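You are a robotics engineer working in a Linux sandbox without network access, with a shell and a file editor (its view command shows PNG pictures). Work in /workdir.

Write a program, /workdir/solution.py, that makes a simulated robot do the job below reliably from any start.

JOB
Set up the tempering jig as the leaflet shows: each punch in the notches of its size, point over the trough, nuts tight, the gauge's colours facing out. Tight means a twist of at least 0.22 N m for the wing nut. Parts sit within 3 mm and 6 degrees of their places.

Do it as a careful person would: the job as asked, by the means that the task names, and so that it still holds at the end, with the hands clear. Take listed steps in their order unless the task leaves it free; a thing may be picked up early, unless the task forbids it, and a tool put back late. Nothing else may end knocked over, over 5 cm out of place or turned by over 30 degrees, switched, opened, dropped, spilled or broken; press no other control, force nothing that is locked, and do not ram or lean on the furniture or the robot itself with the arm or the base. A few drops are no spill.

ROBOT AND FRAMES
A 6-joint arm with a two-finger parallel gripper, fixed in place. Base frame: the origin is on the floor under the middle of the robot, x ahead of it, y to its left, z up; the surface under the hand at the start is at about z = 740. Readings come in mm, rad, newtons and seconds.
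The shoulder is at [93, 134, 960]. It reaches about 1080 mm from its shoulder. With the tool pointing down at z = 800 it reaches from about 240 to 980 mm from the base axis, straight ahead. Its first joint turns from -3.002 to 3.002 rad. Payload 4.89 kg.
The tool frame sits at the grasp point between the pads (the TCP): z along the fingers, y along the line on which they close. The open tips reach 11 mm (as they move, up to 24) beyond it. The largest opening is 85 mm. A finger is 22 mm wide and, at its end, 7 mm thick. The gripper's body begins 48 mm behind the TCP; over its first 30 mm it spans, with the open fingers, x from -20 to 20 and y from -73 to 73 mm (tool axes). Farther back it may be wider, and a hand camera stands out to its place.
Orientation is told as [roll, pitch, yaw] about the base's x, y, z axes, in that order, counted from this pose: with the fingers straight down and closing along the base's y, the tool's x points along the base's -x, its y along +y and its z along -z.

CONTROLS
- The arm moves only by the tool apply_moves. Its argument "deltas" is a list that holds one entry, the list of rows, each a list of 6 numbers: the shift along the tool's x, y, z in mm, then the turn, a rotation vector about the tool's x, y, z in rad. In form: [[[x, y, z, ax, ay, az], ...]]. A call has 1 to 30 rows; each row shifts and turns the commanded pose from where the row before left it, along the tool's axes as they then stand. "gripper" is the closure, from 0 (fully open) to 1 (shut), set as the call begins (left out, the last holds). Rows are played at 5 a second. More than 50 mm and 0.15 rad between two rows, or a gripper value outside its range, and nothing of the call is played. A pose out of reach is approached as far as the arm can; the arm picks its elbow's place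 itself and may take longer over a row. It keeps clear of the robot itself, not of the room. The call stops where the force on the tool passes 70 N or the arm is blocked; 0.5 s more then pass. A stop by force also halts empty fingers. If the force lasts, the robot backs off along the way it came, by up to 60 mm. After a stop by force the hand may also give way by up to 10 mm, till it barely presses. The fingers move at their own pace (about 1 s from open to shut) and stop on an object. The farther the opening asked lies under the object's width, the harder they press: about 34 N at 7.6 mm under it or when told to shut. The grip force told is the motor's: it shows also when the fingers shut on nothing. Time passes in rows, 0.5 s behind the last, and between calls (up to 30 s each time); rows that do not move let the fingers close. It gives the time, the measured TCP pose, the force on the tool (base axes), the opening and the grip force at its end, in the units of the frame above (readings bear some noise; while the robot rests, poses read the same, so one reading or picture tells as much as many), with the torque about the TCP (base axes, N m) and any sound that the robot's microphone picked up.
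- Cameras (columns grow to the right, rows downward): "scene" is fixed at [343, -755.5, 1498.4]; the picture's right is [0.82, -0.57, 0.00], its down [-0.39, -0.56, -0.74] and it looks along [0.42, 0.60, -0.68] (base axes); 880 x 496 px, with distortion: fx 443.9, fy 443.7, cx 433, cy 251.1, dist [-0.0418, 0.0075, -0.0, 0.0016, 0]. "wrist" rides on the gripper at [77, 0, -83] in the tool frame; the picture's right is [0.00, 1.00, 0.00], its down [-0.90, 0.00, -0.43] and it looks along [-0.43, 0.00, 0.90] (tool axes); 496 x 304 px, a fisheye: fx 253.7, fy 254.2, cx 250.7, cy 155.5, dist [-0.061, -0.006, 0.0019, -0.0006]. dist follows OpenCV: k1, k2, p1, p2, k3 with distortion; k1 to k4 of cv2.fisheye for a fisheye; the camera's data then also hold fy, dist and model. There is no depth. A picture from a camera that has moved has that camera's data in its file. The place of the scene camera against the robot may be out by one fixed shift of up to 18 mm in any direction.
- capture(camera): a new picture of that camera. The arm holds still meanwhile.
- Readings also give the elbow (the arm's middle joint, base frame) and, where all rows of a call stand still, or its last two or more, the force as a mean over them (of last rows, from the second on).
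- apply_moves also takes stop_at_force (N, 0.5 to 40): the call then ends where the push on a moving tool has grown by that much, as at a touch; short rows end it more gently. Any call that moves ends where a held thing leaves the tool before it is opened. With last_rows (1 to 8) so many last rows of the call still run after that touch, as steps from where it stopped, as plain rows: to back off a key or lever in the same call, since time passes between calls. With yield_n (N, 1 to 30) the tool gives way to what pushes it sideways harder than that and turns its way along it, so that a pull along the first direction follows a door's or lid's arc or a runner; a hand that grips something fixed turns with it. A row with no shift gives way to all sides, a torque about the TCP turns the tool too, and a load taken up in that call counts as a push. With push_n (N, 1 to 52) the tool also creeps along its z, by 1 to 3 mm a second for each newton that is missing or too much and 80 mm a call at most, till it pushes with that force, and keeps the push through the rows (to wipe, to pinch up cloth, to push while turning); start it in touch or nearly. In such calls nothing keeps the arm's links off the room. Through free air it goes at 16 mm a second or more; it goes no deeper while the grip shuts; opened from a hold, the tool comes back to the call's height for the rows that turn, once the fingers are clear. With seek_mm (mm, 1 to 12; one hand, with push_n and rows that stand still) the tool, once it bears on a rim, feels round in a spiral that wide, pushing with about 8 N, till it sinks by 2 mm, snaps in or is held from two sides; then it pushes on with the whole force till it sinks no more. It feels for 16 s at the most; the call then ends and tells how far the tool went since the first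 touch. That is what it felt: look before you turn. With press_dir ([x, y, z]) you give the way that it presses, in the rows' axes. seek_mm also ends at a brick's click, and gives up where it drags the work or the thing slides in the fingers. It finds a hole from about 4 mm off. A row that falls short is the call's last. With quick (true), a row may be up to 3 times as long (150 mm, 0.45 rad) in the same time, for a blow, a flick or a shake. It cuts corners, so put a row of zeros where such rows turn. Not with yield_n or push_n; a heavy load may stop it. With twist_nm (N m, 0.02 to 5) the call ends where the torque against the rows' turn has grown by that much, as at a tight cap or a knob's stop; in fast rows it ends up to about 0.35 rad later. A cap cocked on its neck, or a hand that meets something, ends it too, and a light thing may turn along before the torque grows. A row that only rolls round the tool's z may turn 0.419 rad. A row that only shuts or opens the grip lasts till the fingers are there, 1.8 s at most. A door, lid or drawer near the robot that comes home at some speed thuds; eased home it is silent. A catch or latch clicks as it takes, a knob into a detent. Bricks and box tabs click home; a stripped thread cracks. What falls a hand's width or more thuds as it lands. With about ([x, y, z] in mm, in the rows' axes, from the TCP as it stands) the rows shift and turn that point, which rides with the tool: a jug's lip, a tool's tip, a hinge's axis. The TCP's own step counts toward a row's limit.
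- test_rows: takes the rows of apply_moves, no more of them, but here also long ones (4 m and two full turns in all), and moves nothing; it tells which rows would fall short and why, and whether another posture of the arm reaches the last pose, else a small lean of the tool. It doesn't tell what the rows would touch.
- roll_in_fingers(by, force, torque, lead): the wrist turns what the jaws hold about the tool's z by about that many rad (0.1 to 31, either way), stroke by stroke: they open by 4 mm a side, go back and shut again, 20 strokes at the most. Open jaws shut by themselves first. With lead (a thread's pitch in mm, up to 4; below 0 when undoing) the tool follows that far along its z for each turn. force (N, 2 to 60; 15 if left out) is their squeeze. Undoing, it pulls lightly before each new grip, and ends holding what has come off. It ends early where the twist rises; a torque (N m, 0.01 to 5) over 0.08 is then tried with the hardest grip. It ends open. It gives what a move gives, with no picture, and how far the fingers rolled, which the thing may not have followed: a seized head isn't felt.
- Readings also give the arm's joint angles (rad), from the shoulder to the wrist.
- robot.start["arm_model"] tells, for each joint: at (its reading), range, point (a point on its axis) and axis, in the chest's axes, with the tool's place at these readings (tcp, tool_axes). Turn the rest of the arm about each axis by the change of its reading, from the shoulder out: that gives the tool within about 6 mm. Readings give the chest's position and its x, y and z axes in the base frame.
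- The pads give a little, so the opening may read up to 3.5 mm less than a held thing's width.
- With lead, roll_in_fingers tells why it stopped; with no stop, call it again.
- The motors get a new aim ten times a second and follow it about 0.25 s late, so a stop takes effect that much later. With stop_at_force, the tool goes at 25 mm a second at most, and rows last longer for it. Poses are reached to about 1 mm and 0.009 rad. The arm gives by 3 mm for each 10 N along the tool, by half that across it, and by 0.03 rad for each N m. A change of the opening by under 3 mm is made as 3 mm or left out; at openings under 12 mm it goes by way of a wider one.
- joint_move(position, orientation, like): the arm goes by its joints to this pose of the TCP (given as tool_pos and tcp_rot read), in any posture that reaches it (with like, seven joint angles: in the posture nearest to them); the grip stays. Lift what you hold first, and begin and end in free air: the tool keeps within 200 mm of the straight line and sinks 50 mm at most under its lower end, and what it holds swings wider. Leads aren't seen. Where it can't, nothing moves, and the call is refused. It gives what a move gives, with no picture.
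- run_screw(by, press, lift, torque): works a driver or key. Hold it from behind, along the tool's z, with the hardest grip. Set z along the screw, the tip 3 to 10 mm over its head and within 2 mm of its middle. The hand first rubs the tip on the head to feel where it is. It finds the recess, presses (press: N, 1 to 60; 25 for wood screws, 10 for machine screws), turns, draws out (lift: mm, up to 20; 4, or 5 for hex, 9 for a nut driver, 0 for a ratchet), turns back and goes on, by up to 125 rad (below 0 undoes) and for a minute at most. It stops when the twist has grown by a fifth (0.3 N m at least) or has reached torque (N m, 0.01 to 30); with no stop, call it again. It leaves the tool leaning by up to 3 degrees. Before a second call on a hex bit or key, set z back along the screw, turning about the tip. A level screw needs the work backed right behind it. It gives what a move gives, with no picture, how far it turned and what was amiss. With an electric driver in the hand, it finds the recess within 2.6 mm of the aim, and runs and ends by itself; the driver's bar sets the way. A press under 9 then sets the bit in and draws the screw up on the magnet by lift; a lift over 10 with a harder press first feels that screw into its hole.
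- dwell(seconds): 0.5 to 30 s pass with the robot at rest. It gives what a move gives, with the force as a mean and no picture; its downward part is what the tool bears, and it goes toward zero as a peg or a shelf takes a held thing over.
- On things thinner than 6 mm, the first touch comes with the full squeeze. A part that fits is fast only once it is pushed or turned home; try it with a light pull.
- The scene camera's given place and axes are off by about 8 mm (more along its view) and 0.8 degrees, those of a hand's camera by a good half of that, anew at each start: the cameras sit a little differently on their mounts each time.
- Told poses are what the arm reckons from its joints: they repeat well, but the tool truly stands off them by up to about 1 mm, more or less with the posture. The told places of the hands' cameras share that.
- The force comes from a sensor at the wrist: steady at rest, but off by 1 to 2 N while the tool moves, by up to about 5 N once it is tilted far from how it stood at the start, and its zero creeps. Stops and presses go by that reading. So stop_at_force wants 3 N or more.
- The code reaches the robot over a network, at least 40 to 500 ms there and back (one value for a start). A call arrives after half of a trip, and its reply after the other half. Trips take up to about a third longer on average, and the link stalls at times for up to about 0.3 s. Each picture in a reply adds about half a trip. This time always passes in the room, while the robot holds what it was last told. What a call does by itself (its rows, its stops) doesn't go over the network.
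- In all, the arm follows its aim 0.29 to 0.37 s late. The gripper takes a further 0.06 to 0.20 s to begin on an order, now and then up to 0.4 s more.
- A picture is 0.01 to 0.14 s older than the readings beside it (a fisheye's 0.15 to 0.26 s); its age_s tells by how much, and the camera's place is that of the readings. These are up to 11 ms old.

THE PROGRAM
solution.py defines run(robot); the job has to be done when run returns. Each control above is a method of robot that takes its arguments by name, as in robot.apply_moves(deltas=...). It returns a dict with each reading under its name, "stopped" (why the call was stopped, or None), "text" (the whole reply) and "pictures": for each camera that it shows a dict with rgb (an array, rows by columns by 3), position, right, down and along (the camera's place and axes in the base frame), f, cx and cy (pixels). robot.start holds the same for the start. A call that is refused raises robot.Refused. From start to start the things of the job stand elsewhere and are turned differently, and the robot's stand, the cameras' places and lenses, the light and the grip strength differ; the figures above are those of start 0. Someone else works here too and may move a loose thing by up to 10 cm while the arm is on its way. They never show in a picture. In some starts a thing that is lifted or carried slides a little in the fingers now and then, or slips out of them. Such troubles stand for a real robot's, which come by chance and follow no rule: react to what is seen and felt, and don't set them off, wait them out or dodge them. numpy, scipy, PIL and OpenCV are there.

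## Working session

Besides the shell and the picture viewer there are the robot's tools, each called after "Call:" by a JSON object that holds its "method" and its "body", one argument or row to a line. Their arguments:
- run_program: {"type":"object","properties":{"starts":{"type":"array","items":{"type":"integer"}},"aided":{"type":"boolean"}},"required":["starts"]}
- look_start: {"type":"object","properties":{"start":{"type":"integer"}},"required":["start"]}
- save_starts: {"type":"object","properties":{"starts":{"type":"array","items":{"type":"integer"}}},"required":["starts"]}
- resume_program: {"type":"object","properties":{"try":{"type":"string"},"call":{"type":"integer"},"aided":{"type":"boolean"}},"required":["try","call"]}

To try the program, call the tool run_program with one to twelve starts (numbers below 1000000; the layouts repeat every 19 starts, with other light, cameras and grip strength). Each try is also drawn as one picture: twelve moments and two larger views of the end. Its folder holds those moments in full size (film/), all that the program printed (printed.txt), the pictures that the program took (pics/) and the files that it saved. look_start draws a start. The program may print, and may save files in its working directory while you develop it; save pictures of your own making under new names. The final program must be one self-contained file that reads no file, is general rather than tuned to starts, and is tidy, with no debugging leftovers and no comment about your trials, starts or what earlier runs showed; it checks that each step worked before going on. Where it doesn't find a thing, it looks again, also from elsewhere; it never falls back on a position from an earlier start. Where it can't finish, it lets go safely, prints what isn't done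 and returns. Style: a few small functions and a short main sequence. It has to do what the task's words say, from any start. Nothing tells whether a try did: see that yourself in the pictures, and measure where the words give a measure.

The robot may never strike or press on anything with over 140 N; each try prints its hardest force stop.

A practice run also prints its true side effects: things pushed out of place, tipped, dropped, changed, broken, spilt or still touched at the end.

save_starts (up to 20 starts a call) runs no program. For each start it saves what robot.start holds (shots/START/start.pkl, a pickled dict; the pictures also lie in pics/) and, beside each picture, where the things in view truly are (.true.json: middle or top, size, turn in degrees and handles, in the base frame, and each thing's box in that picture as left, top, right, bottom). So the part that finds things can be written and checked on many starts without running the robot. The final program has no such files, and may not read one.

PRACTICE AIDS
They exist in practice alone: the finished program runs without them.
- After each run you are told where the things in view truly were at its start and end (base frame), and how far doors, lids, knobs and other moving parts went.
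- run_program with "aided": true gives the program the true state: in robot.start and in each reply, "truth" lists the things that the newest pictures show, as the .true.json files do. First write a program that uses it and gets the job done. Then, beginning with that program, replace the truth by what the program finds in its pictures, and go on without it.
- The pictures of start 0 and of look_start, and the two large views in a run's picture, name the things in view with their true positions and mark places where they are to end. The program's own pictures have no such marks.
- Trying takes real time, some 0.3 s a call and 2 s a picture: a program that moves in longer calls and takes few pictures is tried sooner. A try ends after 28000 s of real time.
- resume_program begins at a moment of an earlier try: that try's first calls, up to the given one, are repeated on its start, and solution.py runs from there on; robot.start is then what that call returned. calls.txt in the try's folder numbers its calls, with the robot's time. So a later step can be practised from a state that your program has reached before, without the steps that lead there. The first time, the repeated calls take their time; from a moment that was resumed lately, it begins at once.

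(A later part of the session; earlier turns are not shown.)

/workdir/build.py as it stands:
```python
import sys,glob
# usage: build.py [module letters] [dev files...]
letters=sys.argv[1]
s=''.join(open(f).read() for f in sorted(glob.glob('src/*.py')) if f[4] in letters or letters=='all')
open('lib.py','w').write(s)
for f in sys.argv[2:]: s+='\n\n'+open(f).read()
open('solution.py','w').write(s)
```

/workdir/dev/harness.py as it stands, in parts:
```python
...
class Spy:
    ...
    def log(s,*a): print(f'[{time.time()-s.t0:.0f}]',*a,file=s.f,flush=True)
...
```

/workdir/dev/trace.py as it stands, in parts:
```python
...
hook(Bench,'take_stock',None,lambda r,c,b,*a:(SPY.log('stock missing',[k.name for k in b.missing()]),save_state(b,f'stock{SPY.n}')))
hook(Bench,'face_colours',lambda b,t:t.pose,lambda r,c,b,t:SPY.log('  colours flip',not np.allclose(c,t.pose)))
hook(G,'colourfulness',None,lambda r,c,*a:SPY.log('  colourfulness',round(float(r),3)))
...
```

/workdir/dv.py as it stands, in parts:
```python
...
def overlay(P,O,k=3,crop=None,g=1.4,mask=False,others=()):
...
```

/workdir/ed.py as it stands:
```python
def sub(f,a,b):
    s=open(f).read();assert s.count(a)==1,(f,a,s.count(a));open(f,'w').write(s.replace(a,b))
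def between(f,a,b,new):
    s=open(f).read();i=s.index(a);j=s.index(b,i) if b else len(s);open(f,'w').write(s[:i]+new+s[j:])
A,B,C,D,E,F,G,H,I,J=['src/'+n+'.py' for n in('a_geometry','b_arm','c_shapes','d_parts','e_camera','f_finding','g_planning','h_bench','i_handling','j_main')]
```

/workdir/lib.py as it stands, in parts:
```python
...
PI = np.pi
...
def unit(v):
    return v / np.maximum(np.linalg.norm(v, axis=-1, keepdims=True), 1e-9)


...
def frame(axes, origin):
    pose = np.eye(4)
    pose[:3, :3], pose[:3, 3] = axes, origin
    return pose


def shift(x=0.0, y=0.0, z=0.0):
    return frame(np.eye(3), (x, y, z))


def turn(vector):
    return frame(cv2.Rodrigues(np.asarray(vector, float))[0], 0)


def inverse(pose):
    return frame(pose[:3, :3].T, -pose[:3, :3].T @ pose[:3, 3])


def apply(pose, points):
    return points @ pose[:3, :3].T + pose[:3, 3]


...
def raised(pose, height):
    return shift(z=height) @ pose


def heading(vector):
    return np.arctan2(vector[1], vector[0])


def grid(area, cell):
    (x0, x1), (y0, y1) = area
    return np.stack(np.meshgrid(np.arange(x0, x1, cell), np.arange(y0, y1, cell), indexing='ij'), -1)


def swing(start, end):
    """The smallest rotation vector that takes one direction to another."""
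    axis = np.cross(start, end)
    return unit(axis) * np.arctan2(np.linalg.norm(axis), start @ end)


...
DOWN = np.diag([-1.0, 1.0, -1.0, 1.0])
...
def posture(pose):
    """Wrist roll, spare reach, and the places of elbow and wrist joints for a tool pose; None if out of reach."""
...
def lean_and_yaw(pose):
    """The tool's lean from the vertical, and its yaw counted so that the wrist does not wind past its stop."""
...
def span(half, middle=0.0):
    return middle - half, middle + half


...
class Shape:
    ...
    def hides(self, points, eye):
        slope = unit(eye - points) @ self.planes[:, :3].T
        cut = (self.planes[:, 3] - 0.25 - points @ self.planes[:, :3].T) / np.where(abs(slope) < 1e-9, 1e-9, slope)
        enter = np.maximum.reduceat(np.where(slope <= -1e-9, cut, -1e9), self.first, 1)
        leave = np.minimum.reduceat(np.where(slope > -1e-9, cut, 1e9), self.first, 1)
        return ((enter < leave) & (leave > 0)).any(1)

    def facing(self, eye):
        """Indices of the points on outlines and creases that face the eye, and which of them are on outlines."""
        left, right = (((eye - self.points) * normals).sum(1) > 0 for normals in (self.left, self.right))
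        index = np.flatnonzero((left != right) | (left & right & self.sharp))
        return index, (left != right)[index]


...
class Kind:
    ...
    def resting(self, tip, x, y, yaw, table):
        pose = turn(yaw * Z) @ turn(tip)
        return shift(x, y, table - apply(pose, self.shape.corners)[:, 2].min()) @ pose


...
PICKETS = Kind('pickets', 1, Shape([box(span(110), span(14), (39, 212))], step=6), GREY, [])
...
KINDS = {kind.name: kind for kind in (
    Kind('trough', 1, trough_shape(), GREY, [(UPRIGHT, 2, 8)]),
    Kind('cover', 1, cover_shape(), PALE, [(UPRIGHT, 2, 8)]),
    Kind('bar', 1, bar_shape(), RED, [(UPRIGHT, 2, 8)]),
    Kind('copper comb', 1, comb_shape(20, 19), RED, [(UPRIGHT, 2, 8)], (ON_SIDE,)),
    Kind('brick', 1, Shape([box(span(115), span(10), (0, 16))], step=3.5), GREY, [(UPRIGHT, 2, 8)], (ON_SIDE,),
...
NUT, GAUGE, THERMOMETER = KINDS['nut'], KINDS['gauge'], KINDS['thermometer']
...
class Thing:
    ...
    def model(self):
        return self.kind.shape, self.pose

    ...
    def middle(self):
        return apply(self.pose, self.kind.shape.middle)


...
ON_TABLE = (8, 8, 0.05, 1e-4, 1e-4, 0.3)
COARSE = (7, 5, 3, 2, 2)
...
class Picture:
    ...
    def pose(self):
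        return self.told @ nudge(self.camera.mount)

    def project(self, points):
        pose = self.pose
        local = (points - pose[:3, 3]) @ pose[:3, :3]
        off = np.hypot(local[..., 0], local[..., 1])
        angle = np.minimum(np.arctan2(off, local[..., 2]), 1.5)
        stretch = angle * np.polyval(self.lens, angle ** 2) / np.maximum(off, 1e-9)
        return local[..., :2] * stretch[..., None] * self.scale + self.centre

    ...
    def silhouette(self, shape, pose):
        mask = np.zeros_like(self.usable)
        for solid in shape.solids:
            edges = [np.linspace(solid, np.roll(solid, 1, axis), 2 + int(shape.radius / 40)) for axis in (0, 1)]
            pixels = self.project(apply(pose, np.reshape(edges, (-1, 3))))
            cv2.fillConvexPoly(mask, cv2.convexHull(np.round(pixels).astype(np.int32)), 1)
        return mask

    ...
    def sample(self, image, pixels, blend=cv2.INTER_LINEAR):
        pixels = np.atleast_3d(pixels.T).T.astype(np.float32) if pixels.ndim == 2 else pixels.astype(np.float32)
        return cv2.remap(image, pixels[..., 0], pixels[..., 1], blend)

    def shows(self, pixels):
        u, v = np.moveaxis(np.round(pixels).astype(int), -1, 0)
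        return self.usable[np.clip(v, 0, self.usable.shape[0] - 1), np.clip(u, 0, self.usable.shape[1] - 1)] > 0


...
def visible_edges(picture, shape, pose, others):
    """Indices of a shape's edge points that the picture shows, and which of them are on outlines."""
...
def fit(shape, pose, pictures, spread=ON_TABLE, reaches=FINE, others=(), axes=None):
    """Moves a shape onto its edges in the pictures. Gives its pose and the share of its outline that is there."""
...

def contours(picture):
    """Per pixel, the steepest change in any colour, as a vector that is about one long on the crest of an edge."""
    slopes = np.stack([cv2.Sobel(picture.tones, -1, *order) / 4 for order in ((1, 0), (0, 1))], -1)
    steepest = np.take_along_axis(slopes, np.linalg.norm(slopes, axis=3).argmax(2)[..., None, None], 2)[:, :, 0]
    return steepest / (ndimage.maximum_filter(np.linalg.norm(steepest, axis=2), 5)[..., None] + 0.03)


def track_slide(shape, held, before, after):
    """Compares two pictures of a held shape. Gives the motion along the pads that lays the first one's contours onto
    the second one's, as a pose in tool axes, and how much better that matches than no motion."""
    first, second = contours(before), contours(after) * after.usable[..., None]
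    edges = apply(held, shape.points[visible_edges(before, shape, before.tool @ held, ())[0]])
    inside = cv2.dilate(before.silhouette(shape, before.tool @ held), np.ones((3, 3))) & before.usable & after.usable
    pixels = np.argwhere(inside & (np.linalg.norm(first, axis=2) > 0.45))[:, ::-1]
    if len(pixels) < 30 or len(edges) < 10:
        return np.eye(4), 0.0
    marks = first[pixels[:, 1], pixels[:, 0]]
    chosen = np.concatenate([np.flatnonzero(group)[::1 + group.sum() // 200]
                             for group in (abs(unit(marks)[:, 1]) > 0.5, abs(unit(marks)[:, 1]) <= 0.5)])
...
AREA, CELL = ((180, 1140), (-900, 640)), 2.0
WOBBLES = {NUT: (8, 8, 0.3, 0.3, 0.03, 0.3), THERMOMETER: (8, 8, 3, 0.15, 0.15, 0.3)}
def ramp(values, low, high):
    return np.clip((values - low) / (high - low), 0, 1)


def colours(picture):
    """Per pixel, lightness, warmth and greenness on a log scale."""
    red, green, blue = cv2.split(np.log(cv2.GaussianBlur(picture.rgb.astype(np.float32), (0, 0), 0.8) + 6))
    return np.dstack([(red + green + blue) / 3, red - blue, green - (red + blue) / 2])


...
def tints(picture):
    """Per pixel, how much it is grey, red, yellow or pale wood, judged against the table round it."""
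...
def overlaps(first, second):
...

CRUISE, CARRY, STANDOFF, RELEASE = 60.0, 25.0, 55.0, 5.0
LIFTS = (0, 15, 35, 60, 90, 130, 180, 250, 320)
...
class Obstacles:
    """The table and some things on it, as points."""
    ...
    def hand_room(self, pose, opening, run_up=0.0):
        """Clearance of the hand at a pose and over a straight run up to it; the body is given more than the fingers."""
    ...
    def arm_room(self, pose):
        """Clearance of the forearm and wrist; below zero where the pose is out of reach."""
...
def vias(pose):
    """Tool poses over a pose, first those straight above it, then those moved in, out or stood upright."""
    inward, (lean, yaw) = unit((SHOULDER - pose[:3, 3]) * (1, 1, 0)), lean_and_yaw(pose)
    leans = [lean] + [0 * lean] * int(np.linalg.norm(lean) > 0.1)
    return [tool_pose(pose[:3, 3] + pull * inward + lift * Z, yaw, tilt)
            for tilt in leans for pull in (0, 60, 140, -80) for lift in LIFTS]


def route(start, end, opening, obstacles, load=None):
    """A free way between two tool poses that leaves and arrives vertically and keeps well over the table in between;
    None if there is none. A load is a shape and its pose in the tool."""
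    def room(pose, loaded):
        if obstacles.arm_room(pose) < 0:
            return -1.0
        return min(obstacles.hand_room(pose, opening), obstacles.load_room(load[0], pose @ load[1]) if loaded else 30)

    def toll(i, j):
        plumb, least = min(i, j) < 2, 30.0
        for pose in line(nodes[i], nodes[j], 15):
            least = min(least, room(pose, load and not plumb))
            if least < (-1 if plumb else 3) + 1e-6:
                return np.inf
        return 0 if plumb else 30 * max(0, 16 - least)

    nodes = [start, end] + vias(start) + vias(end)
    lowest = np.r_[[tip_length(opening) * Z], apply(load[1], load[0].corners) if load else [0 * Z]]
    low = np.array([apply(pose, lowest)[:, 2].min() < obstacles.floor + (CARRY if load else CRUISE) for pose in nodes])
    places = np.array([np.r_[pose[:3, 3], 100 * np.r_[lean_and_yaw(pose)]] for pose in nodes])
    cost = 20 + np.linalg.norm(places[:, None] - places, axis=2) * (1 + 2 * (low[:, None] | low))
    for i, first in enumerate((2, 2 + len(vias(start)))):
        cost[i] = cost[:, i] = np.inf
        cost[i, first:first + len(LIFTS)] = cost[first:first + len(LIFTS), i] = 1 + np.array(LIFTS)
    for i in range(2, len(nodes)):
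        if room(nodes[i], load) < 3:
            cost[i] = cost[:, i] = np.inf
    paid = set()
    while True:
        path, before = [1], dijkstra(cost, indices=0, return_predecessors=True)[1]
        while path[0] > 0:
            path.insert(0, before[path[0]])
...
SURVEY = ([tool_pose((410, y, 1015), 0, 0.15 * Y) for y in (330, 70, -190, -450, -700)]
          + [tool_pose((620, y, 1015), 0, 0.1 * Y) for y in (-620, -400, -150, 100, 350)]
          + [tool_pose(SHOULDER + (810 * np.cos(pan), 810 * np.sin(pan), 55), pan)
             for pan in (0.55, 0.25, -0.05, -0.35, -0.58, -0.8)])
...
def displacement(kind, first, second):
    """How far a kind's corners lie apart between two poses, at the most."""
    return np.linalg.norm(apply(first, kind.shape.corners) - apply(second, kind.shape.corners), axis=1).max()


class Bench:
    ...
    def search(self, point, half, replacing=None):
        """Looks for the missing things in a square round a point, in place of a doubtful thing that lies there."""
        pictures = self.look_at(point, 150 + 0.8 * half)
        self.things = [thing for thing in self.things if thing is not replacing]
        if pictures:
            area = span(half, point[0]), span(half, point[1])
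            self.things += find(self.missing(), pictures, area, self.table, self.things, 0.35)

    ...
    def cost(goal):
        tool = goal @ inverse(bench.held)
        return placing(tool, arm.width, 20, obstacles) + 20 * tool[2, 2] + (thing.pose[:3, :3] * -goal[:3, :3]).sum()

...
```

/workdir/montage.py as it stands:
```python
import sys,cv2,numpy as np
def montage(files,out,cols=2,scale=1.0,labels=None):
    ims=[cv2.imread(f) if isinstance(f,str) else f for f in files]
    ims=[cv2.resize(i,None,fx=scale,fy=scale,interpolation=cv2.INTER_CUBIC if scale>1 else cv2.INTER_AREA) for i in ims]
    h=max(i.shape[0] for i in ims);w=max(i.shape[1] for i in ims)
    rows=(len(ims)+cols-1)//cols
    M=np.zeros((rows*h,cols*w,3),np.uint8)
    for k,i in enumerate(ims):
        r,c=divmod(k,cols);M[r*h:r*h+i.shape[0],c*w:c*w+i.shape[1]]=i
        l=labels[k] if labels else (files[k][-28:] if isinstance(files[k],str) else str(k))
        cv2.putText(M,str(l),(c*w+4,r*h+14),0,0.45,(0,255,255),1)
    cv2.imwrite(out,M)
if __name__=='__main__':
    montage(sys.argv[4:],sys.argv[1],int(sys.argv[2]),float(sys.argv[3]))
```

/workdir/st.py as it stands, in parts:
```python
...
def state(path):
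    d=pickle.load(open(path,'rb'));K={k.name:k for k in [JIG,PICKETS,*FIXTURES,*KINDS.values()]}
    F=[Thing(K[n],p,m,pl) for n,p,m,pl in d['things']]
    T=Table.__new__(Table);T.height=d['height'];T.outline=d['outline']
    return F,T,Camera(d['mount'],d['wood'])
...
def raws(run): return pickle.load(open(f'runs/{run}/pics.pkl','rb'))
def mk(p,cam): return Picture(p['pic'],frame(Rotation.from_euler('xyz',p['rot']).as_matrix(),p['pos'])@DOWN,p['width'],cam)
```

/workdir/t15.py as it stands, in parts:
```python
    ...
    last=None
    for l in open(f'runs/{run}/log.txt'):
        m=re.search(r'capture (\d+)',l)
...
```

```bash
cd /workdir && for r in runs/01[2-9]_* runs/02*; do echo "$(basename $r) picks $(grep -c picked $r/log.txt 2>/dev/null) slid $(grep -c SLID $r/log.txt 2>/dev/null) time $(grep '#' $r/log.txt | grep -o ' t[0-9]* ' | tail -1) calls $(grep -c '#' $r/log.txt) wall $(tail -1 $r/log.txt | cut -d' ' -f1)"; done
```

```text
012_start2 picks 0 slid 0 time  calls 0 wall [0]
013_start2 picks 0 slid 0 time  t610  calls 33 wall [49]
014_start2 picks 0 slid 0 time  t751  calls 69 wall [169]
015_start2 picks 0 slid 0 time  t778  calls 93 wall [220]
016_start2 picks 0 slid 0 time  t781  calls 74 wall [216]
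017_start1 picks 1 slid 1 time  t4282  calls 1671 wall [2827]
017_start12 picks 17 slid 8 time  t1202  calls 590 wall [948]
017_start3 picks 24 slid 8 time  t1163  calls 587 wall [976]
017_start5 picks 2 slid 2 time  t229  calls 108 wall [256]
018_start1 picks 18 slid 0 time  t1340  calls 631 wall [1117]
018_start12 picks 32 slid 0 time  t2046  calls 1010 wall [1686]
018_start3 picks 4 slid 0 time  t576  calls 262 wall [602]
018_start5 picks 23 slid 0 time  t1184  calls 623 wall [1055]
019_start1 picks 2 slid 0 time  t687  calls 284 wall [762]
019_start12 picks 6 slid 0 time  t1102  calls 478 wall [1038]
019_start5 picks 7 slid 0 time  t696  calls 319 wall [745]
019_start7 picks 7 slid 2 time  t979  calls 418 wall [932]
020_start19 picks 24 slid 0 time  t1955  calls 972 wall [1940]
020_start20 picks 19 slid 1 time  t1688  calls 723 wall [1609]
020_start31 picks 23 slid 0 time  t1795  calls 875 wall [1837]
020_start35 picks 22 slid 0 time  t1732  calls 838 wall [1751]
021_start19 picks 2 slid 0 time  t105  calls 52 wall [94]
021_start20 picks 0 slid 0 time  t696  calls 238 wall [626]
021_start31 picks 2 slid 0 time  t517  calls 213 wall [478]
021_start35 picks 0 slid 0 time  t7522  calls 2427 wall [6279]
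```

```bash
cd /workdir && python build.py all >/dev/null; ls runs/021_start20/; tail -22 runs/021_start20/log.txt | cut -c1-220; cat t21.py; cat pc.py; cat st.py
```

```text
calls.txt
film
film.png
log.txt
pics
pics.pkl
printed.txt
solution.py
stock142.pkl
stock238.pkl
[625] recover there was no free way [ 818.  -505.2  859.6] 85.2
[625] !! take_stock Trouble('there was no free way') 0.12
[625] recover there was no free way [ 818.  -505.2  859.6] 85.2
[625] !! take_stock Trouble('there was no free way') 0.12
[625] recover there was no free way [ 818.  -505.2  859.6] 85.2
[625] !! take_stock Trouble('there was no free way') 0.12
[625] recover there was no free way [ 818.  -505.2  859.6] 85.2
[625] !! take_stock Trouble('there was no free way') 0.12
[625] recover there was no free way [ 818.  -505.2  859.6] 85.2
[626] !! take_stock Trouble('there was no free way') 0.12
[626] recover there was no free way [ 818.  -505.2  859.6] 85.2
[626] !! take_stock Trouble('there was no free way') 0.12
[626] recover there was no free way [ 818.  -505.2  859.6] 85.2
[626] !! take_stock Trouble('there was no free way') 0.12
[626] recover there was no free way [ 818.  -505.2  859.6] 85.2
[626] !! take_stock Trouble('there was no free way') 0.12
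[626] recover there was no free way [ 818.  -505.2  859.6] 85.2
[626] !! take_stock Trouble('there was no free way') 0.12
[626] recover there was no free way [ 818.  -505.2  859.6] 85.2
[626] !! take_stock Trouble('there was no free way') 0.12
[626] recover there was no free way [ 818.  -505.2  859.6] 85.2
[626] !! take_stock Trouble('there was no free way') 0.12
from st import *
import collections,lib
run='020_start20'
f=sorted(glob.glob(f'runs/{run}/stock*.pkl'),key=lambda s:int(s.split('stock')[1][:-4]))[-1]
F,T,cam=state(f);th=[t for t in F if t.kind is NUT and not t.placed][0];O=Obstacles([t for t in F if t is not th],T)
print(th.pose,[(t.kind.name,t.middle) for t in F if not t.placed])
g0=lib.grips
def count(sl):
    C=collections.Counter();best=[]
    for g in grasps(th,O.floor,sl):
        pose=g.on(th.pose)
        if not posture(pose): C['reach']+=1
        elif any(not posture(o) for o in (pose@shift(z=-STANDOFF),raised(pose,40))): C['reach2']+=1
        elif any(O.arm_room(o)<0 for o in (pose,pose@shift(z=-STANDOFF),raised(pose,40))): C['arm']+=1;best.append(('arm',round(O.arm_room(pose)),round(O.hand_room(pose,g.width),1)))
        elif O.hand_room(pose,g.width)<.3: C['hand']+=1
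        elif not picking(th,g,O): C['other']+=1
        else: C['ok']+=1;best.append((np.degrees(lean_and_yaw(pose)[0]).round(),round(picking(th,g,O).cost,1)))
    print(dict(C),best[:8])
count(SQUARE);count(ASKEW)
lib.grips=lambda k:[((0,0,10),Z,20,(6,4),3)]
count(SQUARE);count(ASKEW)
import sys,pickle,cv2,numpy as np
from montage import montage
# crops: pc.py RUN idx scale cols [x0,x1,y0,y1]
run=sys.argv[1];idx=[int(a) for a in sys.argv[2].split(',')];scale=float(sys.argv[3]);cols=int(sys.argv[4])
x0,x1,y0,y1=[int(a) for a in sys.argv[5].split(',')] if len(sys.argv)>5 else (150,350,100,280)
P=pickle.load(open(f'runs/{run}/pics.pkl','rb'))
montage([np.clip(255*(P[i]['pic']['rgb'][y0:y1,x0:x1,::-1]/255.)**.75,0,255).astype(np.uint8) for i in idx],'tmp/a.png',cols,scale,[f'{i} #{P[i]["n"]}' for i in idx])
from dv import *
def state(path):
    d=pickle.load(open(path,'rb'));K={k.name:k for k in [JIG,PICKETS,*FIXTURES,*KINDS.values()]}
    F=[Thing(K[n],p,m,pl) for n,p,m,pl in d['things']]
    T=Table.__new__(Table);T.height=d['height'];T.outline=d['outline']
    return F,T,Camera(d['mount'],d['wood'])
def pics(run,cam):
    out=[]
    for p in pickle.load(open(f'runs/{run}/pics.pkl','rb')):
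        out.append(Picture(p['pic'],frame(Rotation.from_euler('xyz',p['rot']).as_matrix(),p['pos'])@DOWN,p['width'],cam))
    return out
def first_stock(run): return sorted(glob.glob(f'runs/{run}/stock*.pkl'),key=lambda s:int(s.split('stock')[1][:-4]))[0]
def raws(run): return pickle.load(open(f'runs/{run}/pics.pkl','rb'))
def mk(p,cam): return Picture(p['pic'],frame(Rotation.from_euler('xyz',p['rot']).as_matrix(),p['pos'])@DOWN,p['width'],cam)
```

```bash
cd /workdir && cat dv.py | head -30; grep '#23[5-8]' runs/021_start20/log.txt | cut -c1-250; cat > t22.py <<'E'
from st import *
F,T,cam=state('runs/021_start20/stock238.pkl');O=Obstacles(F,T)
p=raws('021_start20')[-1];pose=frame(Rotation.from_euler('xyz',p['rot']).as_matrix(),p['pos'])@DOWN
print(pose[:3,3],lean_and_yaw(pose),posture(pose))
for l in (0,15,35,60,90): print(l,O.arm_room(raised(pose,l)),O.hand_room(raised(pose,l),85))
print(route(pose,SURVEY[0],85,O) is None)
E
python t22.py
```

```text
import pickle,time,glob
from lib import *
from montage import montage
np.set_printoptions(suppress=True,linewidth=170,precision=2)
def load(run):
    L=pickle.load(open(f'runs/{run}/log.pkl','rb'));mount=Camera()
    for l in L: l['P']=Picture(l['pic'],l['pose'],l['width'],mount)
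    mount.wood=commonest_wood([l['P'] for l in L[:16]])
    return L
def overlay(P,O,k=3,crop=None,g=1.4,mask=False,others=()):
    im=cv2.resize(cv2.cvtColor(P.rgb,cv2.COLOR_RGB2BGR),None,fx=k,fy=k,interpolation=cv2.INTER_CUBIC)
    im=np.clip(255*(im/255.)**(1/g),0,255).astype(np.uint8)
    if mask:
        m=cv2.resize(P.usable,None,fx=k,fy=k,interpolation=cv2.INTER_NEAREST);im[m==0,2]=np.minimum(255,im[m==0,2].astype(int)+60)
    for S,T in O:
        i,_=visible_edges(P,S,T,[o for o in list(O)+list(others) if o[1] is not T]);uv=P.project(apply(T,S.points[i]))
        for p in uv: cv2.circle(im,tuple(int(v) for v in np.round(((p+.5)*k-.5)*16)),11,(0,255,0),-1,cv2.LINE_AA,4)
    if crop is not None:
        ctr=P.project(np.array(crop[0],float));M=np.float32([[1,0,crop[1]/2-ctr[0]*k],[0,1,crop[2]/2-ctr[1]*k]])
        im=cv2.warpAffine(im,M,(crop[1],crop[2]))
    return im
def runname(s): return f'008_start{s}' if s<10 else f'009_start{s}'
def loadfound(s):
    L=load(runname(s));d=pickle.load(open(f'tmp/found{s}.pkl','rb'));L[0]['P'].camera.mount[:]=d['mount']
    for l in L:l['P'].usable=l['P'].clear_of_hand()
    K={k.name:k for k in [JIG,PICKETS,*FIXTURES,*KINDS.values()]}
    return [l['P'] for l in L if l['tag']=='survey'],[Thing(K[n],p,m) for n,p,m in d['things']],d['outline']
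import json
NAMES={'firebrick strip':'brick','quench trough':'trough','clamp bar':'bar','spacer sleeve':'sleeve','brass collar':'collar','heat cover':'cover','tempering jig base':'jig'}
def truths(s):
[592] #235 t688 apply {'gripper': 0.0, 'rows': 18, 'sum': [-1.13, 19.0, -0.17, -0.0, 0.0, 1.57]} -> p[651.6, -216.8, 859.9] r[0.0, -0.004, -2.093] F[-0.9, -0.9, 0.0] M[0.12, -0.13, -0.01] w85.2 g0.1  {'mean force': [-0.92, -0.94, -0.03]}
[593] #236 capture 114
[598] #237 t696 apply {'gripper': 0.0, 'rows': 14, 'sum': [-264.39, 176.96, 0.29, -0.0, 0.0, -1.05]} -> p[818.0, -505.2, 859.6] r[-0.002, 0.002, -1.047] F[-0.7, -0.4, 0.1] M[0.07, -0.08, 0.01] w85.2 g0.0  {'mean force': [-0.66, -0.4, 0.53]}
[599] #238 capture 115
[ 818.  -505.2  859.6] (array([ 0.,  0., -0.]), np.float64(-1.0469979999986667)) None
0 -1.0 21.85633618032516
15 -1.0 21.847687473328527
35 -1.0 21.64284464577375
60 -1.0 21.574136895036325
90 -1.0 36.078220328079055
True
```

```bash
cd /workdir && cp -r src tmp/src_021 && cat > tmp/e1.py <<'EOF'
from ed import *
sub(G,'''        plumb, least = min(i, j) < 2, 30.0
''','''        plumb, least = i < 2 and cost[i, j] < DETOUR, 30.0
''')
sub(G,'''    for i, first in enumerate((2, 2 + len(vias(start)))):
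        cost[i] = cost[:, i] = np.inf
''','''    for i, first, aslant in ((0, 2, DETOUR), (1, 2 + len(vias(start)), np.inf)):
        cost[i] = cost[:, i] = cost[i] + aslant
''')
sub(G,'''    """A free way between two tool poses that leaves and arrives vertically and keeps well over the table in between;
    None if there is none. A load is a shape and its pose in the tool."""''','''    """A free way between two tool poses that leaves vertically if it can, keeps well over the table and arrives
    vertically; None if there is none. A load is a shape and its pose in the tool."""''')
sub(G,"CRUISE, CARRY, STANDOFF, RELEASE = 60.0, 25.0, 55.0, 5.0","CRUISE, CARRY, STANDOFF, RELEASE, DETOUR = 60.0, 25.0, 55.0, 5.0, 5000.0")
sub(E,'''def contours(picture):
    """Per pixel, the steepest change in any colour, as a vector that is about one long on the crest of an edge."""
    slopes = np.stack([cv2.Sobel(picture.tones, -1, *order) / 4''','''def contours(tones):
    """Per pixel, the steepest change in any colour, as a vector that is about one long on the crest of an edge."""
    slopes = np.stack([cv2.Sobel(tones, -1, *order) / 4''')
sub(E,"contours(before), contours(after) *","contours(before.tones), contours(after.tones) *")
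EOF
python tmp/e1.py 2>&1 || PYTHONPATH=. python tmp/e1.py
cat > src/f_strays.py <<'EOF'


# ---------------------------------------------------------------- finding a fallen part, wherever it lies

DIRECTIONS = np.arange(8) * PI / 8
SLOPES = np.array([slope * way for slope in (0, 0.08, 0.17, 0.27, 0.4, 0.6) for way in (X, -X, Y, -Y)])[3:]
ASTRAY = (6, 6, 6, 0.15, 0.15, 0.15)


class Ground:
    """The lie of the land round a place: the height of the known things, and per picture the edges that are none of
    theirs, laid onto the table and sorted by direction."""

    def __init__(self, centre, pictures, known, table):
        self.places = grid((span(400, centre[0]), span(400, centre[1])), CELL)
        self.pictures, self.table = pictures, table
        self.known = [thing for thing in known if np.linalg.norm(thing.middle - centre) < 300 + thing.kind.shape.radius]
        self.models = [thing.model for thing in self.known if thing.kind is not PICKETS]
        self.heights = np.full(self.places.shape[:2], table.height, np.float32)
        solids = [apply(thing.pose, solid.reshape(-1, 3)) for thing in self.known for solid in thing.kind.shape.solids]
        for solid in sorted(solids, key=lambda solid: solid[:, 2].max()):
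            cv2.fillConvexPoly(self.heights, cv2.convexHull(np.int32(self.cells(solid)[::-1]).T), solid[:, 2].max())
        self.strays = [self.stray_edges(picture) for picture in pictures]

    def cells(self, points):
        cells = ((points[..., :2] - self.places[0, 0]) / CELL + 0.5).astype(int)
        return tuple(np.moveaxis(np.clip(cells, 0, len(self.places) - 1), -1, 0))

    def behind(self, points, picture):
        """The places on the table that points hide in a picture."""
        eye = picture.pose[:3, 3]
        return eye + (points - eye) * (eye[2] - self.table.height) / np.maximum(eye[2] - points[..., 2:], 1)

    def stray_edges(self, picture):
        pixels = picture.project(np.dstack([self.places, np.full(self.heights.shape, self.table.height)]))
        slopes = contours(picture.sample(picture.tones, pixels)) * picture.shows(pixels)[..., None]
        aligned = unit(slopes) @ np.array([np.cos(DIRECTIONS), -np.sin(DIRECTIONS)])
        edges = np.linalg.norm(slopes, axis=2, keepdims=True) * aligned ** 12
        explained = np.zeros_like(edges)
        for shape, pose in self.models:
            index, _ = visible_edges(picture, shape, pose, [model for model in self.models if model[1] is not pose])
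            places, ahead = (self.behind(apply(pose, shape.points[index] + step * shape.tangents[index]), picture)
                             for step in (0, 1))
            explained[(*self.cells(places), direction_bins(ahead - places))] = 1
        near = ndimage.maximum_filter(edges * (1 - ndimage.maximum_filter(explained, 3, mode='wrap')), (3, 3, 1))
        return np.float32(near - 0.7 * ndimage.uniform_filter(near, (15, 15, 1)))

    def evidence(self, points, tangents):
        """How well stray edges show along points in space; edges of a rare direction count more."""
        bins = direction_bins(tangents)
        weights = np.bincount(bins)[bins] ** -0.5
        found = sum(strays[(*self.cells(self.behind(points, picture)), bins)]
                    for strays, picture in zip(self.strays, self.pictures))
        return found @ weights / weights.sum() / len(self.pictures)

    def settle(self, spots, underside):
        """The height and slope at which an underside comes to rest over each spot."""
        needed = self.heights[self.cells(spots[:, None] + underside)] - underside[:, 2]
        heights = np.stack([(needed - underside @ slope).max(1) for slope in SLOPES], 1)
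        best = (heights + 3 * np.linalg.norm(SLOPES, axis=1)).argmin(1)
        return heights[np.arange(len(spots)), best], SLOPES[best]


def direction_bins(tangents):
    return np.round(np.arctan2(tangents[:, 1], tangents[:, 0]) / DIRECTIONS[1]).astype(int) % len(DIRECTIONS)


def top_edges(shape, pose):
    """Some points on the level edges of a shape that show from above, and their tangents."""
    eye = apply(inverse(pose), apply(pose, shape.middle) + 400 * Z)
    index = shape.facing(eye)[0]
    index = index[~shape.hides(shape.points[index], eye) & (abs(shape.tangents[index] @ pose[2, :3]) < 0.7)]
    bins = direction_bins(shape.tangents[index] @ pose[:3, :3].T)
    index = np.concatenate([index[bins == k][::1 + (bins == k).sum() // 24] for k in set(bins)])
    return apply(pose, shape.points[index]), shape.tangents[index] @ pose[:3, :3].T


def landings(kind, tip, area, ground):
    """The poses, resting on whatever is there, at which the kind's edges match the stray edges best."""
    rest = kind.resting(tip, 0, 0, 0, 0)
    rest = shift(*-apply(rest, kind.shape.middle)[:2]) @ rest
    (points, tangents), cloud = top_edges(kind.shape, rest), apply(rest, kind.shape.cloud)
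    underside = cloud[cloud[:, 2] < 3]
    underside = underside[::1 + len(underside) // 50] * np.r_[np.maximum(0.2, 1 - 4 / abs(cloud).max(0)[:2]), 1]
    squares = grid(area, 3.5)
    spots, tried = np.insert(squares.reshape(-1, 2), 2, 0, 1), []
    for yaw in np.linspace(0, 2 * PI, int(np.clip(1.5 * kind.shape.radius, 24, 160)), endpoint=False):
        spin = turn(yaw * Z)
        heights, slopes = ground.settle(spots, apply(spin, underside))
        rise = heights[:, None] + slopes @ apply(spin, points).T
        scores = ground.evidence(spots[:, None] + apply(spin, points) + rise[..., None] * Z, apply(spin, tangents))
        scores *= heights < ground.table.height + 100
        peaks = np.flatnonzero(scores == ndimage.maximum_filter(scores.reshape(squares.shape[:2]), 5).ravel())
        tried += [(scores[i], shift(*spots[i, :2], heights[i]) @ turn(swing(Z, unit(Z - slopes[i]))) @ spin @ rest)
                  for i in peaks[np.argsort(-scores[peaks])[:3]]]
    poses = []
    for _, pose in sorted(tried, key=lambda attempt: -attempt[0]):
        if len(poses) < 16 and all(displacement(kind, pose, other) > 6 + 0.1 * kind.shape.radius for other in poses):
            poses.append(pose)
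    return poses


def judge_fallen(kind, pose, ground):
    """Fits a kind from a first guess, freely unless it lies on the bare table, and rates the result."""
    cloud = apply(pose, kind.shape.cloud)
    on_table = cloud[:, 2].min() < ground.table.height + 1 and ground.heights[ground.cells(cloud)].max() < cloud[:, 2].min() + 1
    spread = WOBBLES.get(kind, ON_TABLE) if on_table else ASTRAY
    pose, support = fit(kind.shape, pose, ground.pictures, spread, COARSE, ground.models, turn(heading(pose[:3, 2]) * Z)[:3, :3])
    thing, cloud = Thing(kind, pose), apply(pose, kind.shape.cloud)
    tint = np.concatenate([tints(picture)[picture.silhouette(*thing.model) & picture.usable > 0, kind.tint]
                           for picture in ground.pictures])
    afloat = max((cloud[:, 2] - ground.heights[ground.cells(cloud)]).min(), ground.table.height - cloud[:, 2].min(), 0)
    novelty = ground.evidence(*top_edges(*thing.model))
    thing.parts = support, tint.mean() if len(tint) else 0, afloat, novelty
    if len(tint) and not any(overlaps(thing, other) for other in ground.known):
        thing.merit = support * np.sqrt(tint.mean() * ramp(novelty, 0, 0.25)) * np.exp(-(afloat / 7) ** 2)
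    return thing


def find_fallen(kinds, guesses, area, ground):
    """The best match for one of the kinds, in any of its rests and tumbles or near one of the given things."""
    guesses = guesses + [Thing(kind, pose) for kind in kinds for tip in [rest[0] for rest in kind.rests] + list(kind.tumbles)
                         for pose in landings(kind, tip, area, ground)]
    tried = sorted((judge_fallen(guess.kind, guess.pose, ground) for guess in guesses), key=lambda thing: -thing.merit)
    tried += [judge_fallen(thing.kind, thing.pose @ shift(share * thing.kind.shape.radius), ground)
              for thing in tried[:3] for share in (-0.1, -0.05, 0, 0.05, 0.1)]
    return max(tried, key=lambda thing: thing.merit)
EOF
python build.py all && python t22.py && for r in 017_start12 018_start12 018_start3 019_start12 020_start19 020_start20; do echo "## $r"; grep -n -E 'recover|left the tool|STATE|find |capture' runs/$r/log.txt | grep -A6 'left the tool' | grep -v STATE | cut -c1-90 | awk '/capture/{printf " cap%s",$NF;next}{printf "\n%s",$0}'; echo; done
```

```text
[ 818.  -505.2  859.6] (array([ 0.,  0., -0.]), np.float64(-1.0469979999986667)) None
0 -1.0 21.85633618032516
15 -1.0 21.847687473328527
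35 -1.0 21.64284464577375
60 -1.0 21.574136895036325
90 -1.0 36.078220328079055
False
## 017_start12

191:[332] #158 t352 apply {'rows': 19, 'sum': [140.98, -211.96, -26.86, 0.0, 0.0, -1.38]} 
193:[332] recover a move was cut short [646.7 210.1 848. ] 0.0 cap59 cap60 cap61
201:[340] find ['steel comb', 'thermometer'] -> steel comb[645, 215, 758]:0.62 1 cap62
## 018_start12

578:[822] #444 t886 apply {'rows': 25, 'sum': [248.62, 164.36, -88.87, -0.0, 0.0, -2.39]} 
580:[822] recover a move was cut short [ 645.9 -235.1  895.2] 0.0 cap148 cap149 cap150
588:[833] find ['thermometer', 'sleeve'] -> sleeve[602, -261, 762]:0.63 1 cap151
--
783:[1038] #595 t1188 apply {'gripper': 1.0, 'rows': 1, 'sum': [0.0, 0.0, 0.0, 0.0, 0.0, 0
789:[1041] recover the nut was lost [ 579.8 -446.7  819.7] 52.9 cap198 cap199 cap200
796:[1049] find ['thermometer', 'nut'] -> nut[568, -383, 749]:0.36/90/-4 1 cap201
--
968:[1260] #744 t1503 apply {'gripper': 1.0, 'rows': 1, 'sum': [0.0, 0.0, 0.0, 0.0, 0.0, 0
974:[1263] recover the nut was lost [ 582.  -386.5  818.9] 52.9 cap255 cap256 cap257
981:[1271] find ['thermometer', 'nut'] ->  0 cap258
--
1133:[1483] #879 t1788 apply {'rows': 17, 'sum': [253.88, 340.75, -89.37, 0.0, -0.0, 1.08]
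1135:[1483] recover a move was cut short [ 658.2 -113.8  864.2] 0.0 cap309 cap310 cap311
1143:[1496] find ['thermometer', 'nut'] -> nut[621, -216, 752]:0.54/3/-0 1 cap312
## 018_start3

108:[270] #90 t183 apply {'rows': 22, 'sum': [62.32, -279.9, -34.8, -0.0, -0.0, -1.67]} ->
110:[270] recover a move was cut short [624.1  17.9 864.8] 0.0 cap39 cap40 cap41
118:[280] find ['brick'] -> brick[637, 70, 749]:0.86 1 cap42
--
161:[317] #128 t254 apply {'rows': 21, 'sum': [163.94, -215.68, -26.0, -0.0, -0.0, -1.54]}
163:[317] recover a move was cut short [688.  125.8 857.8] 0.0 cap52 cap53 cap54
171:[327] find ['steel comb'] ->  0 cap55
## 019_start12

264:[557] #217 t512 apply {'rows': 30, 'sum': [79.34, -154.46, -218.37, -0.13, -0.29, 2.86
266:[557] recover a move was cut short [ 742.8 -384.9  840.1] 0.0 cap90 cap91 cap92
274:[570] find ['thermometer', 'nut'] -> nut[770, -351, 752]:0.57/0/-0 1 cap93
## 020_start19

811:[1283] #645 t1303 apply {'rows': 3, 'sum': [6.16, 0.69, -11.32, 0.0, -0.0, 0.0]} -> p[ cap182
819:[1290] recover the nut slipped [ 695.4 -312.9  768.4] 0.0 cap183 cap184 cap185
827:[1300] find ['nut'] -> nut[695, -263, 748]:0.67/89/17 1
--
934:[1424] #738 t1484 apply {'gripper': 1.0, 'rows': 1, 'sum': [0.0, 0.0, 0.0, 0.0, 0.0, 0
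940:[1428] recover the nut was lost [ 678.7 -274.6  819. ] 52.4 cap215 cap216 cap217
947:[1440] find ['nut'] -> nut[698, -243, 751]:0.68/1/-0 1 cap218
## 020_start20

495:[895] #385 t897 apply {'rows': 30, 'sum': [130.7, 364.94, -80.35, -0.0, -0.0, -1.6]} -
497:[895] recover a move was cut short [ 582.  -494.7  822.6] 0.0 cap125 cap126 cap127
505:[905] find ['sleeve'] -> sleeve[571, -533, 763]:0.58 1 cap128
--
548:[964] #424 t988 apply {'rows': 3, 'sum': [-0.28, -0.03, -12.02, -0.0, 0.0, 0.0]} -> p[ cap138
557:[977] recover the bar slipped [ 726.3 -102.8  834.7] 0.0 cap139 cap140 cap141
565:[989] find ['bar'] ->  0
```

```bash
cd /workdir && cat > t23.py <<'E'
from st import *
import re,sys
def last_state(run,cap):
    st=None
    for l in open(f'runs/{run}/log.txt'):
        m=re.search(r'STATE (\S+)',l)
        if m: st=m[1]
        if l.rstrip().endswith(f'capture {cap}'): return f'runs/{run}/{st}.pkl'
cases=[('017_start12',59,'steel comb',(646,210)),('018_start12',148,'sleeve',(646,-235)),('018_start12',309,'nut',(658,-114)),('018_start3',39,'brick',(624,18)),('018_start3',52,'steel comb',(688,126)),('019_start12',90,'nut',(743,-385)),('020_start19',183,'nut',(695,-313)),('020_start20',125,'sleeve',(582,-495))]
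ims=[]
for run,cap,name,c in cases:
    F,T,cam=state(last_state(run,cap));R=raws(run);P=[mk(R[cap+i],cam) for i in range(3)];k=KINDS[name];c=np.r_[c,T.height]
    lost=min([t for t in F if t.kind is k and not t.placed],key=lambda t:np.linalg.norm(t.middle-c));F=[t for t in F if t is not lost]
    t0=time.time();g=Ground(c,P,F,T);t1=time.time();area=span(130,c[0]),span(130,c[1])
    out=[]
    for tip in [r[0] for r in k.rests]+list(k.tumbles):
        out+=[(i,judge_fallen(k,p,g)) for i,p in enumerate(landings(k,tip,area,g))]
    out.sort(key=lambda x:-x[1].merit);print(run,name,f'{t1-t0:.1f} {time.time()-t1:.1f}')
    sh=[]
    for i,t in out:
        if len(sh)<3 and all(np.linalg.norm(t.middle-o.middle)>4 or t.pose[2,:3]@o.pose[2,:3]<.9 for o in sh): sh.append(t);print('   ',i,round(t.merit,2),t.middle.round(),t.pose[2,:3].round(2),np.round(t.parts,2))
    b=out[0][1];ims.append(overlay(P[0],[b.model],1.5,(b.middle,420,300)))
montage(ims,'tmp/a.png',4,1)
E
export OMP_NUM_THREADS=1 OPENBLAS_NUM_THREADS=1; python t23.py
```

```text
017_start12 steel comb 0.4 18.2
    0 0.62 [645. 215. 758.] [ 0. -0.  1.] [0.64 0.93 0.   0.32]
    2 0.37 [608. 207. 758.] [-0. -0.  1.] [0.43 0.84 0.   0.22]
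    3 0.36 [683. 222. 758.] [ 0. -0.  1.] [0.41 0.79 0.   0.24]
018_start12 sleeve 0.5 3.2
    2 0.63 [ 602. -261.  762.] [ 0. -0.  1.] [0.69 0.83 0.   0.56]
    0 0.14 [ 591. -266.  750.] [-0.  1.  0.] [0.21 0.47 0.   0.22]
    2 0.09 [ 600. -258.  750.] [-0.  1.  0.] [0.18 0.39 0.   0.17]
018_start12 nut 0.5 4.9
    0 0.55 [ 621. -216.  752.] [0.   0.04 1.  ] [0.57 0.93 0.39 0.31]
    1 0.25 [ 622. -213.  756.] [-0.2   0.84 -0.51] [0.36 0.79 0.3  0.15]
    13 0.24 [ 618. -211.  755.] [-0.58  0.81 -0.01] [0.37 0.82 0.   0.14]
018_start3 brick 0.4 13.5
    0 0.86 [637.  70. 749.] [-0. -0.  1.] [0.9  0.91 0.01 0.53]
    4 0.56 [604.  64. 749.] [-0. -0.  1.] [0.63 0.8  0.49 0.29]
    3 0.55 [671.  76. 749.] [-0.  0.  1.] [0.61 0.8  0.   0.3 ]
018_start3 steel comb 0.4 18.7
    0 0.81 [681. 199. 747.] [0. 1. 0.] [0.82 0.98 0.   0.49]
    2 0.47 [719. 203. 747.] [0.   1.   0.02] [0.51 0.85 0.28 0.31]
    1 0.42 [643. 195. 747.] [-0.  1.  0.] [0.47 0.82 0.   0.34]
019_start12 nut 0.4 4.7
    0 0.58 [ 770. -351.  752.] [-0.01 -0.01  1.  ] [0.6  0.96 0.15 0.43]
    7 0.2 [ 769. -348.  747.] [0.01 1.   0.02] [0.34 0.75 2.26 0.14]
    13 0.19 [ 771. -356.  749.] [0.22 0.98 0.01] [0.26 0.69 0.33 0.19]
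020_start19 nut 0.5 4.8
    0 0.67 [ 695. -263.  748.] [0.3  0.95 0.03] [0.7  0.93 0.39 0.35]
    3 0.3 [ 699. -262.  751.] [-0.03  0.02  1.  ] [0.36 0.72 0.32 0.23]
    6 0.21 [ 697. -257.  751.] [0.01 0.01 1.  ] [0.27 0.63 0.15 0.24]
020_start20 sleeve 0.4 3.2
    0 0.58 [ 571. -533.  763.] [-0. -0.  1.] [0.71 0.68 0.   0.59]
    5 0.14 [ 574. -546.  750.] [0. 1. 0.] [0.31 0.33 0.   0.16]
    7 0.09 [ 566. -539.  750.] [-0.  1.  0.] [0.18 0.39 0.   0.15]
```

View /workdir/tmp/a.png

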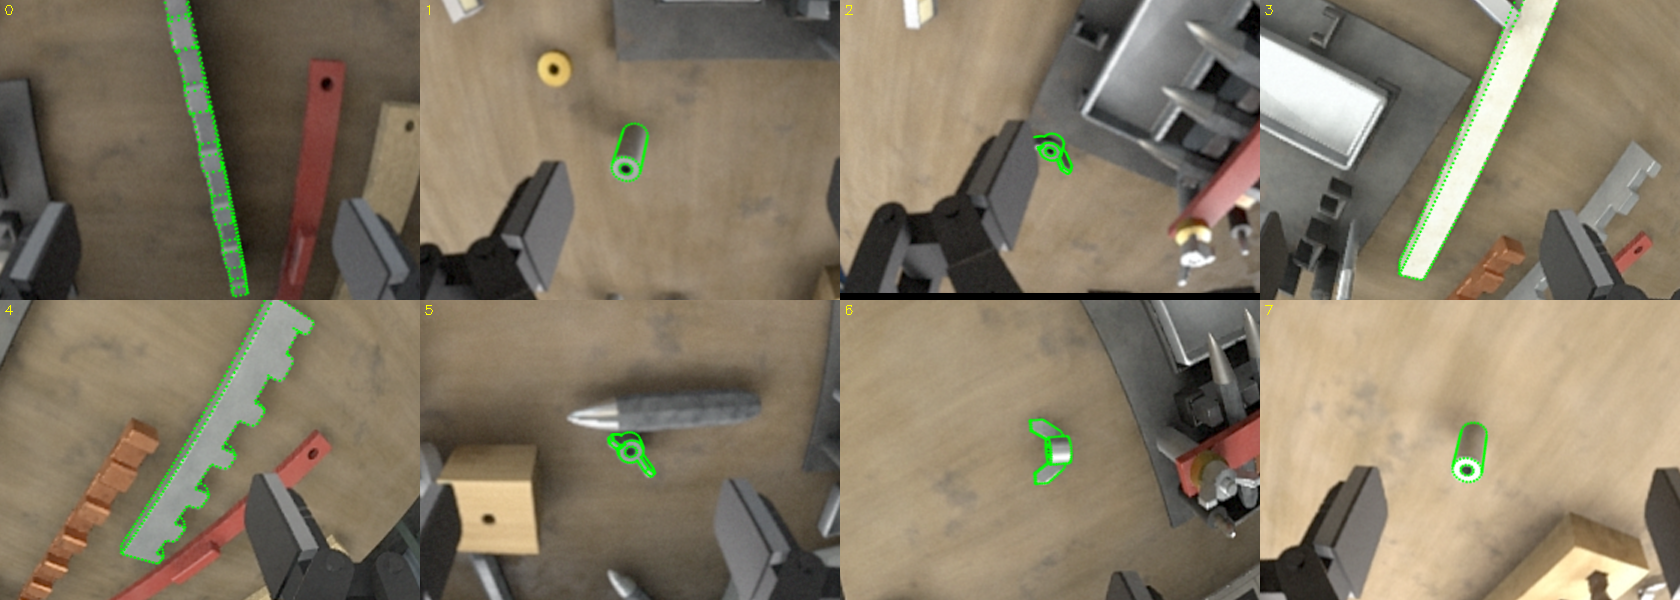

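```bash
cd /workdir && cat > t24.py <<'E'
from st import *
import re
ims=[]
for run in ('020_start19','020_start31','020_start35','018_start12','018_start5','018_start1'):
    L=open(f'runs/{run}/log.txt').read().split('\n');idx=[i for i,l in enumerate(L) if 'colours flip' in l]
    if not idx: continue
    caps=[int(l.split()[-1]) for l in L[:idx[0]] if 'capture' in l][-4:];flip='True' in L[idx[0]]
    st=[re.search(r'STATE (\S+)',l)[1] for l in L[:idx[0]] if 'STATE' in l][-1]
    F,T,cam=state(f'runs/{run}/{st}.pkl');R=raws(run);g=[t for t in F if t.kind is GAUGE][0];pose=g.pose@turn(PI*Z*flip)
    pts=apply(pose,np.insert(grid((span(50),(8,21)),2.0),1,6,2));done=0
    for c in caps:
        P=mk(R[c],cam);px=P.project(pts)
        if unit(P.pose[:3,3]-pose[:3,3])@pose[:3,1]>.3 and P.shows(px).mean()>.7:
            h=P.sample(colours(P),px).mean(1);print(run,c,'warm',h[::5,1].round(2),'green',h[::5,2].round(2))
            if not done: ims.append(overlay(P,[],2,(g.middle,400,260)));done=1
montage(ims,'tmp/b.png',3,1)
E
python t24.py
```

```text
020_start19 237 warm [-0.11 -0.09 -0.13  0.33  0.37  0.98  1.04  1.18  0.95  0.82] green [ 0.02 -0.14 -0.2  -0.26 -0.21  0.05  0.18  0.21  0.26  0.21]
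020_start31 204 warm [-0.52 -0.44 -0.52  0.12  0.19  0.93  0.93  1.03  0.78  0.64] green [ 0.04 -0.2  -0.26 -0.36 -0.26  0.03  0.17  0.21  0.25  0.2 ]
020_start35 200 warm [-0.41 -0.28 -0.35  0.14  0.15  0.72  0.66  0.8   0.64  0.56] green [-0.01 -0.13 -0.24 -0.28 -0.24 -0.01  0.07  0.12  0.18  0.15]
018_start12 340 warm [-0.52 -0.44 -0.55  0.1   0.12  0.86  0.85  1.    0.74  0.63] green [ 0.02 -0.19 -0.28 -0.38 -0.32 -0.02  0.13  0.18  0.22  0.18]
018_start5 180 warm [-0.14 -0.07 -0.19  0.26  0.29  0.93  0.98  1.15  0.93  0.81] green [-0.   -0.12 -0.2  -0.28 -0.24  0.01  0.13  0.19  0.23  0.19]
```

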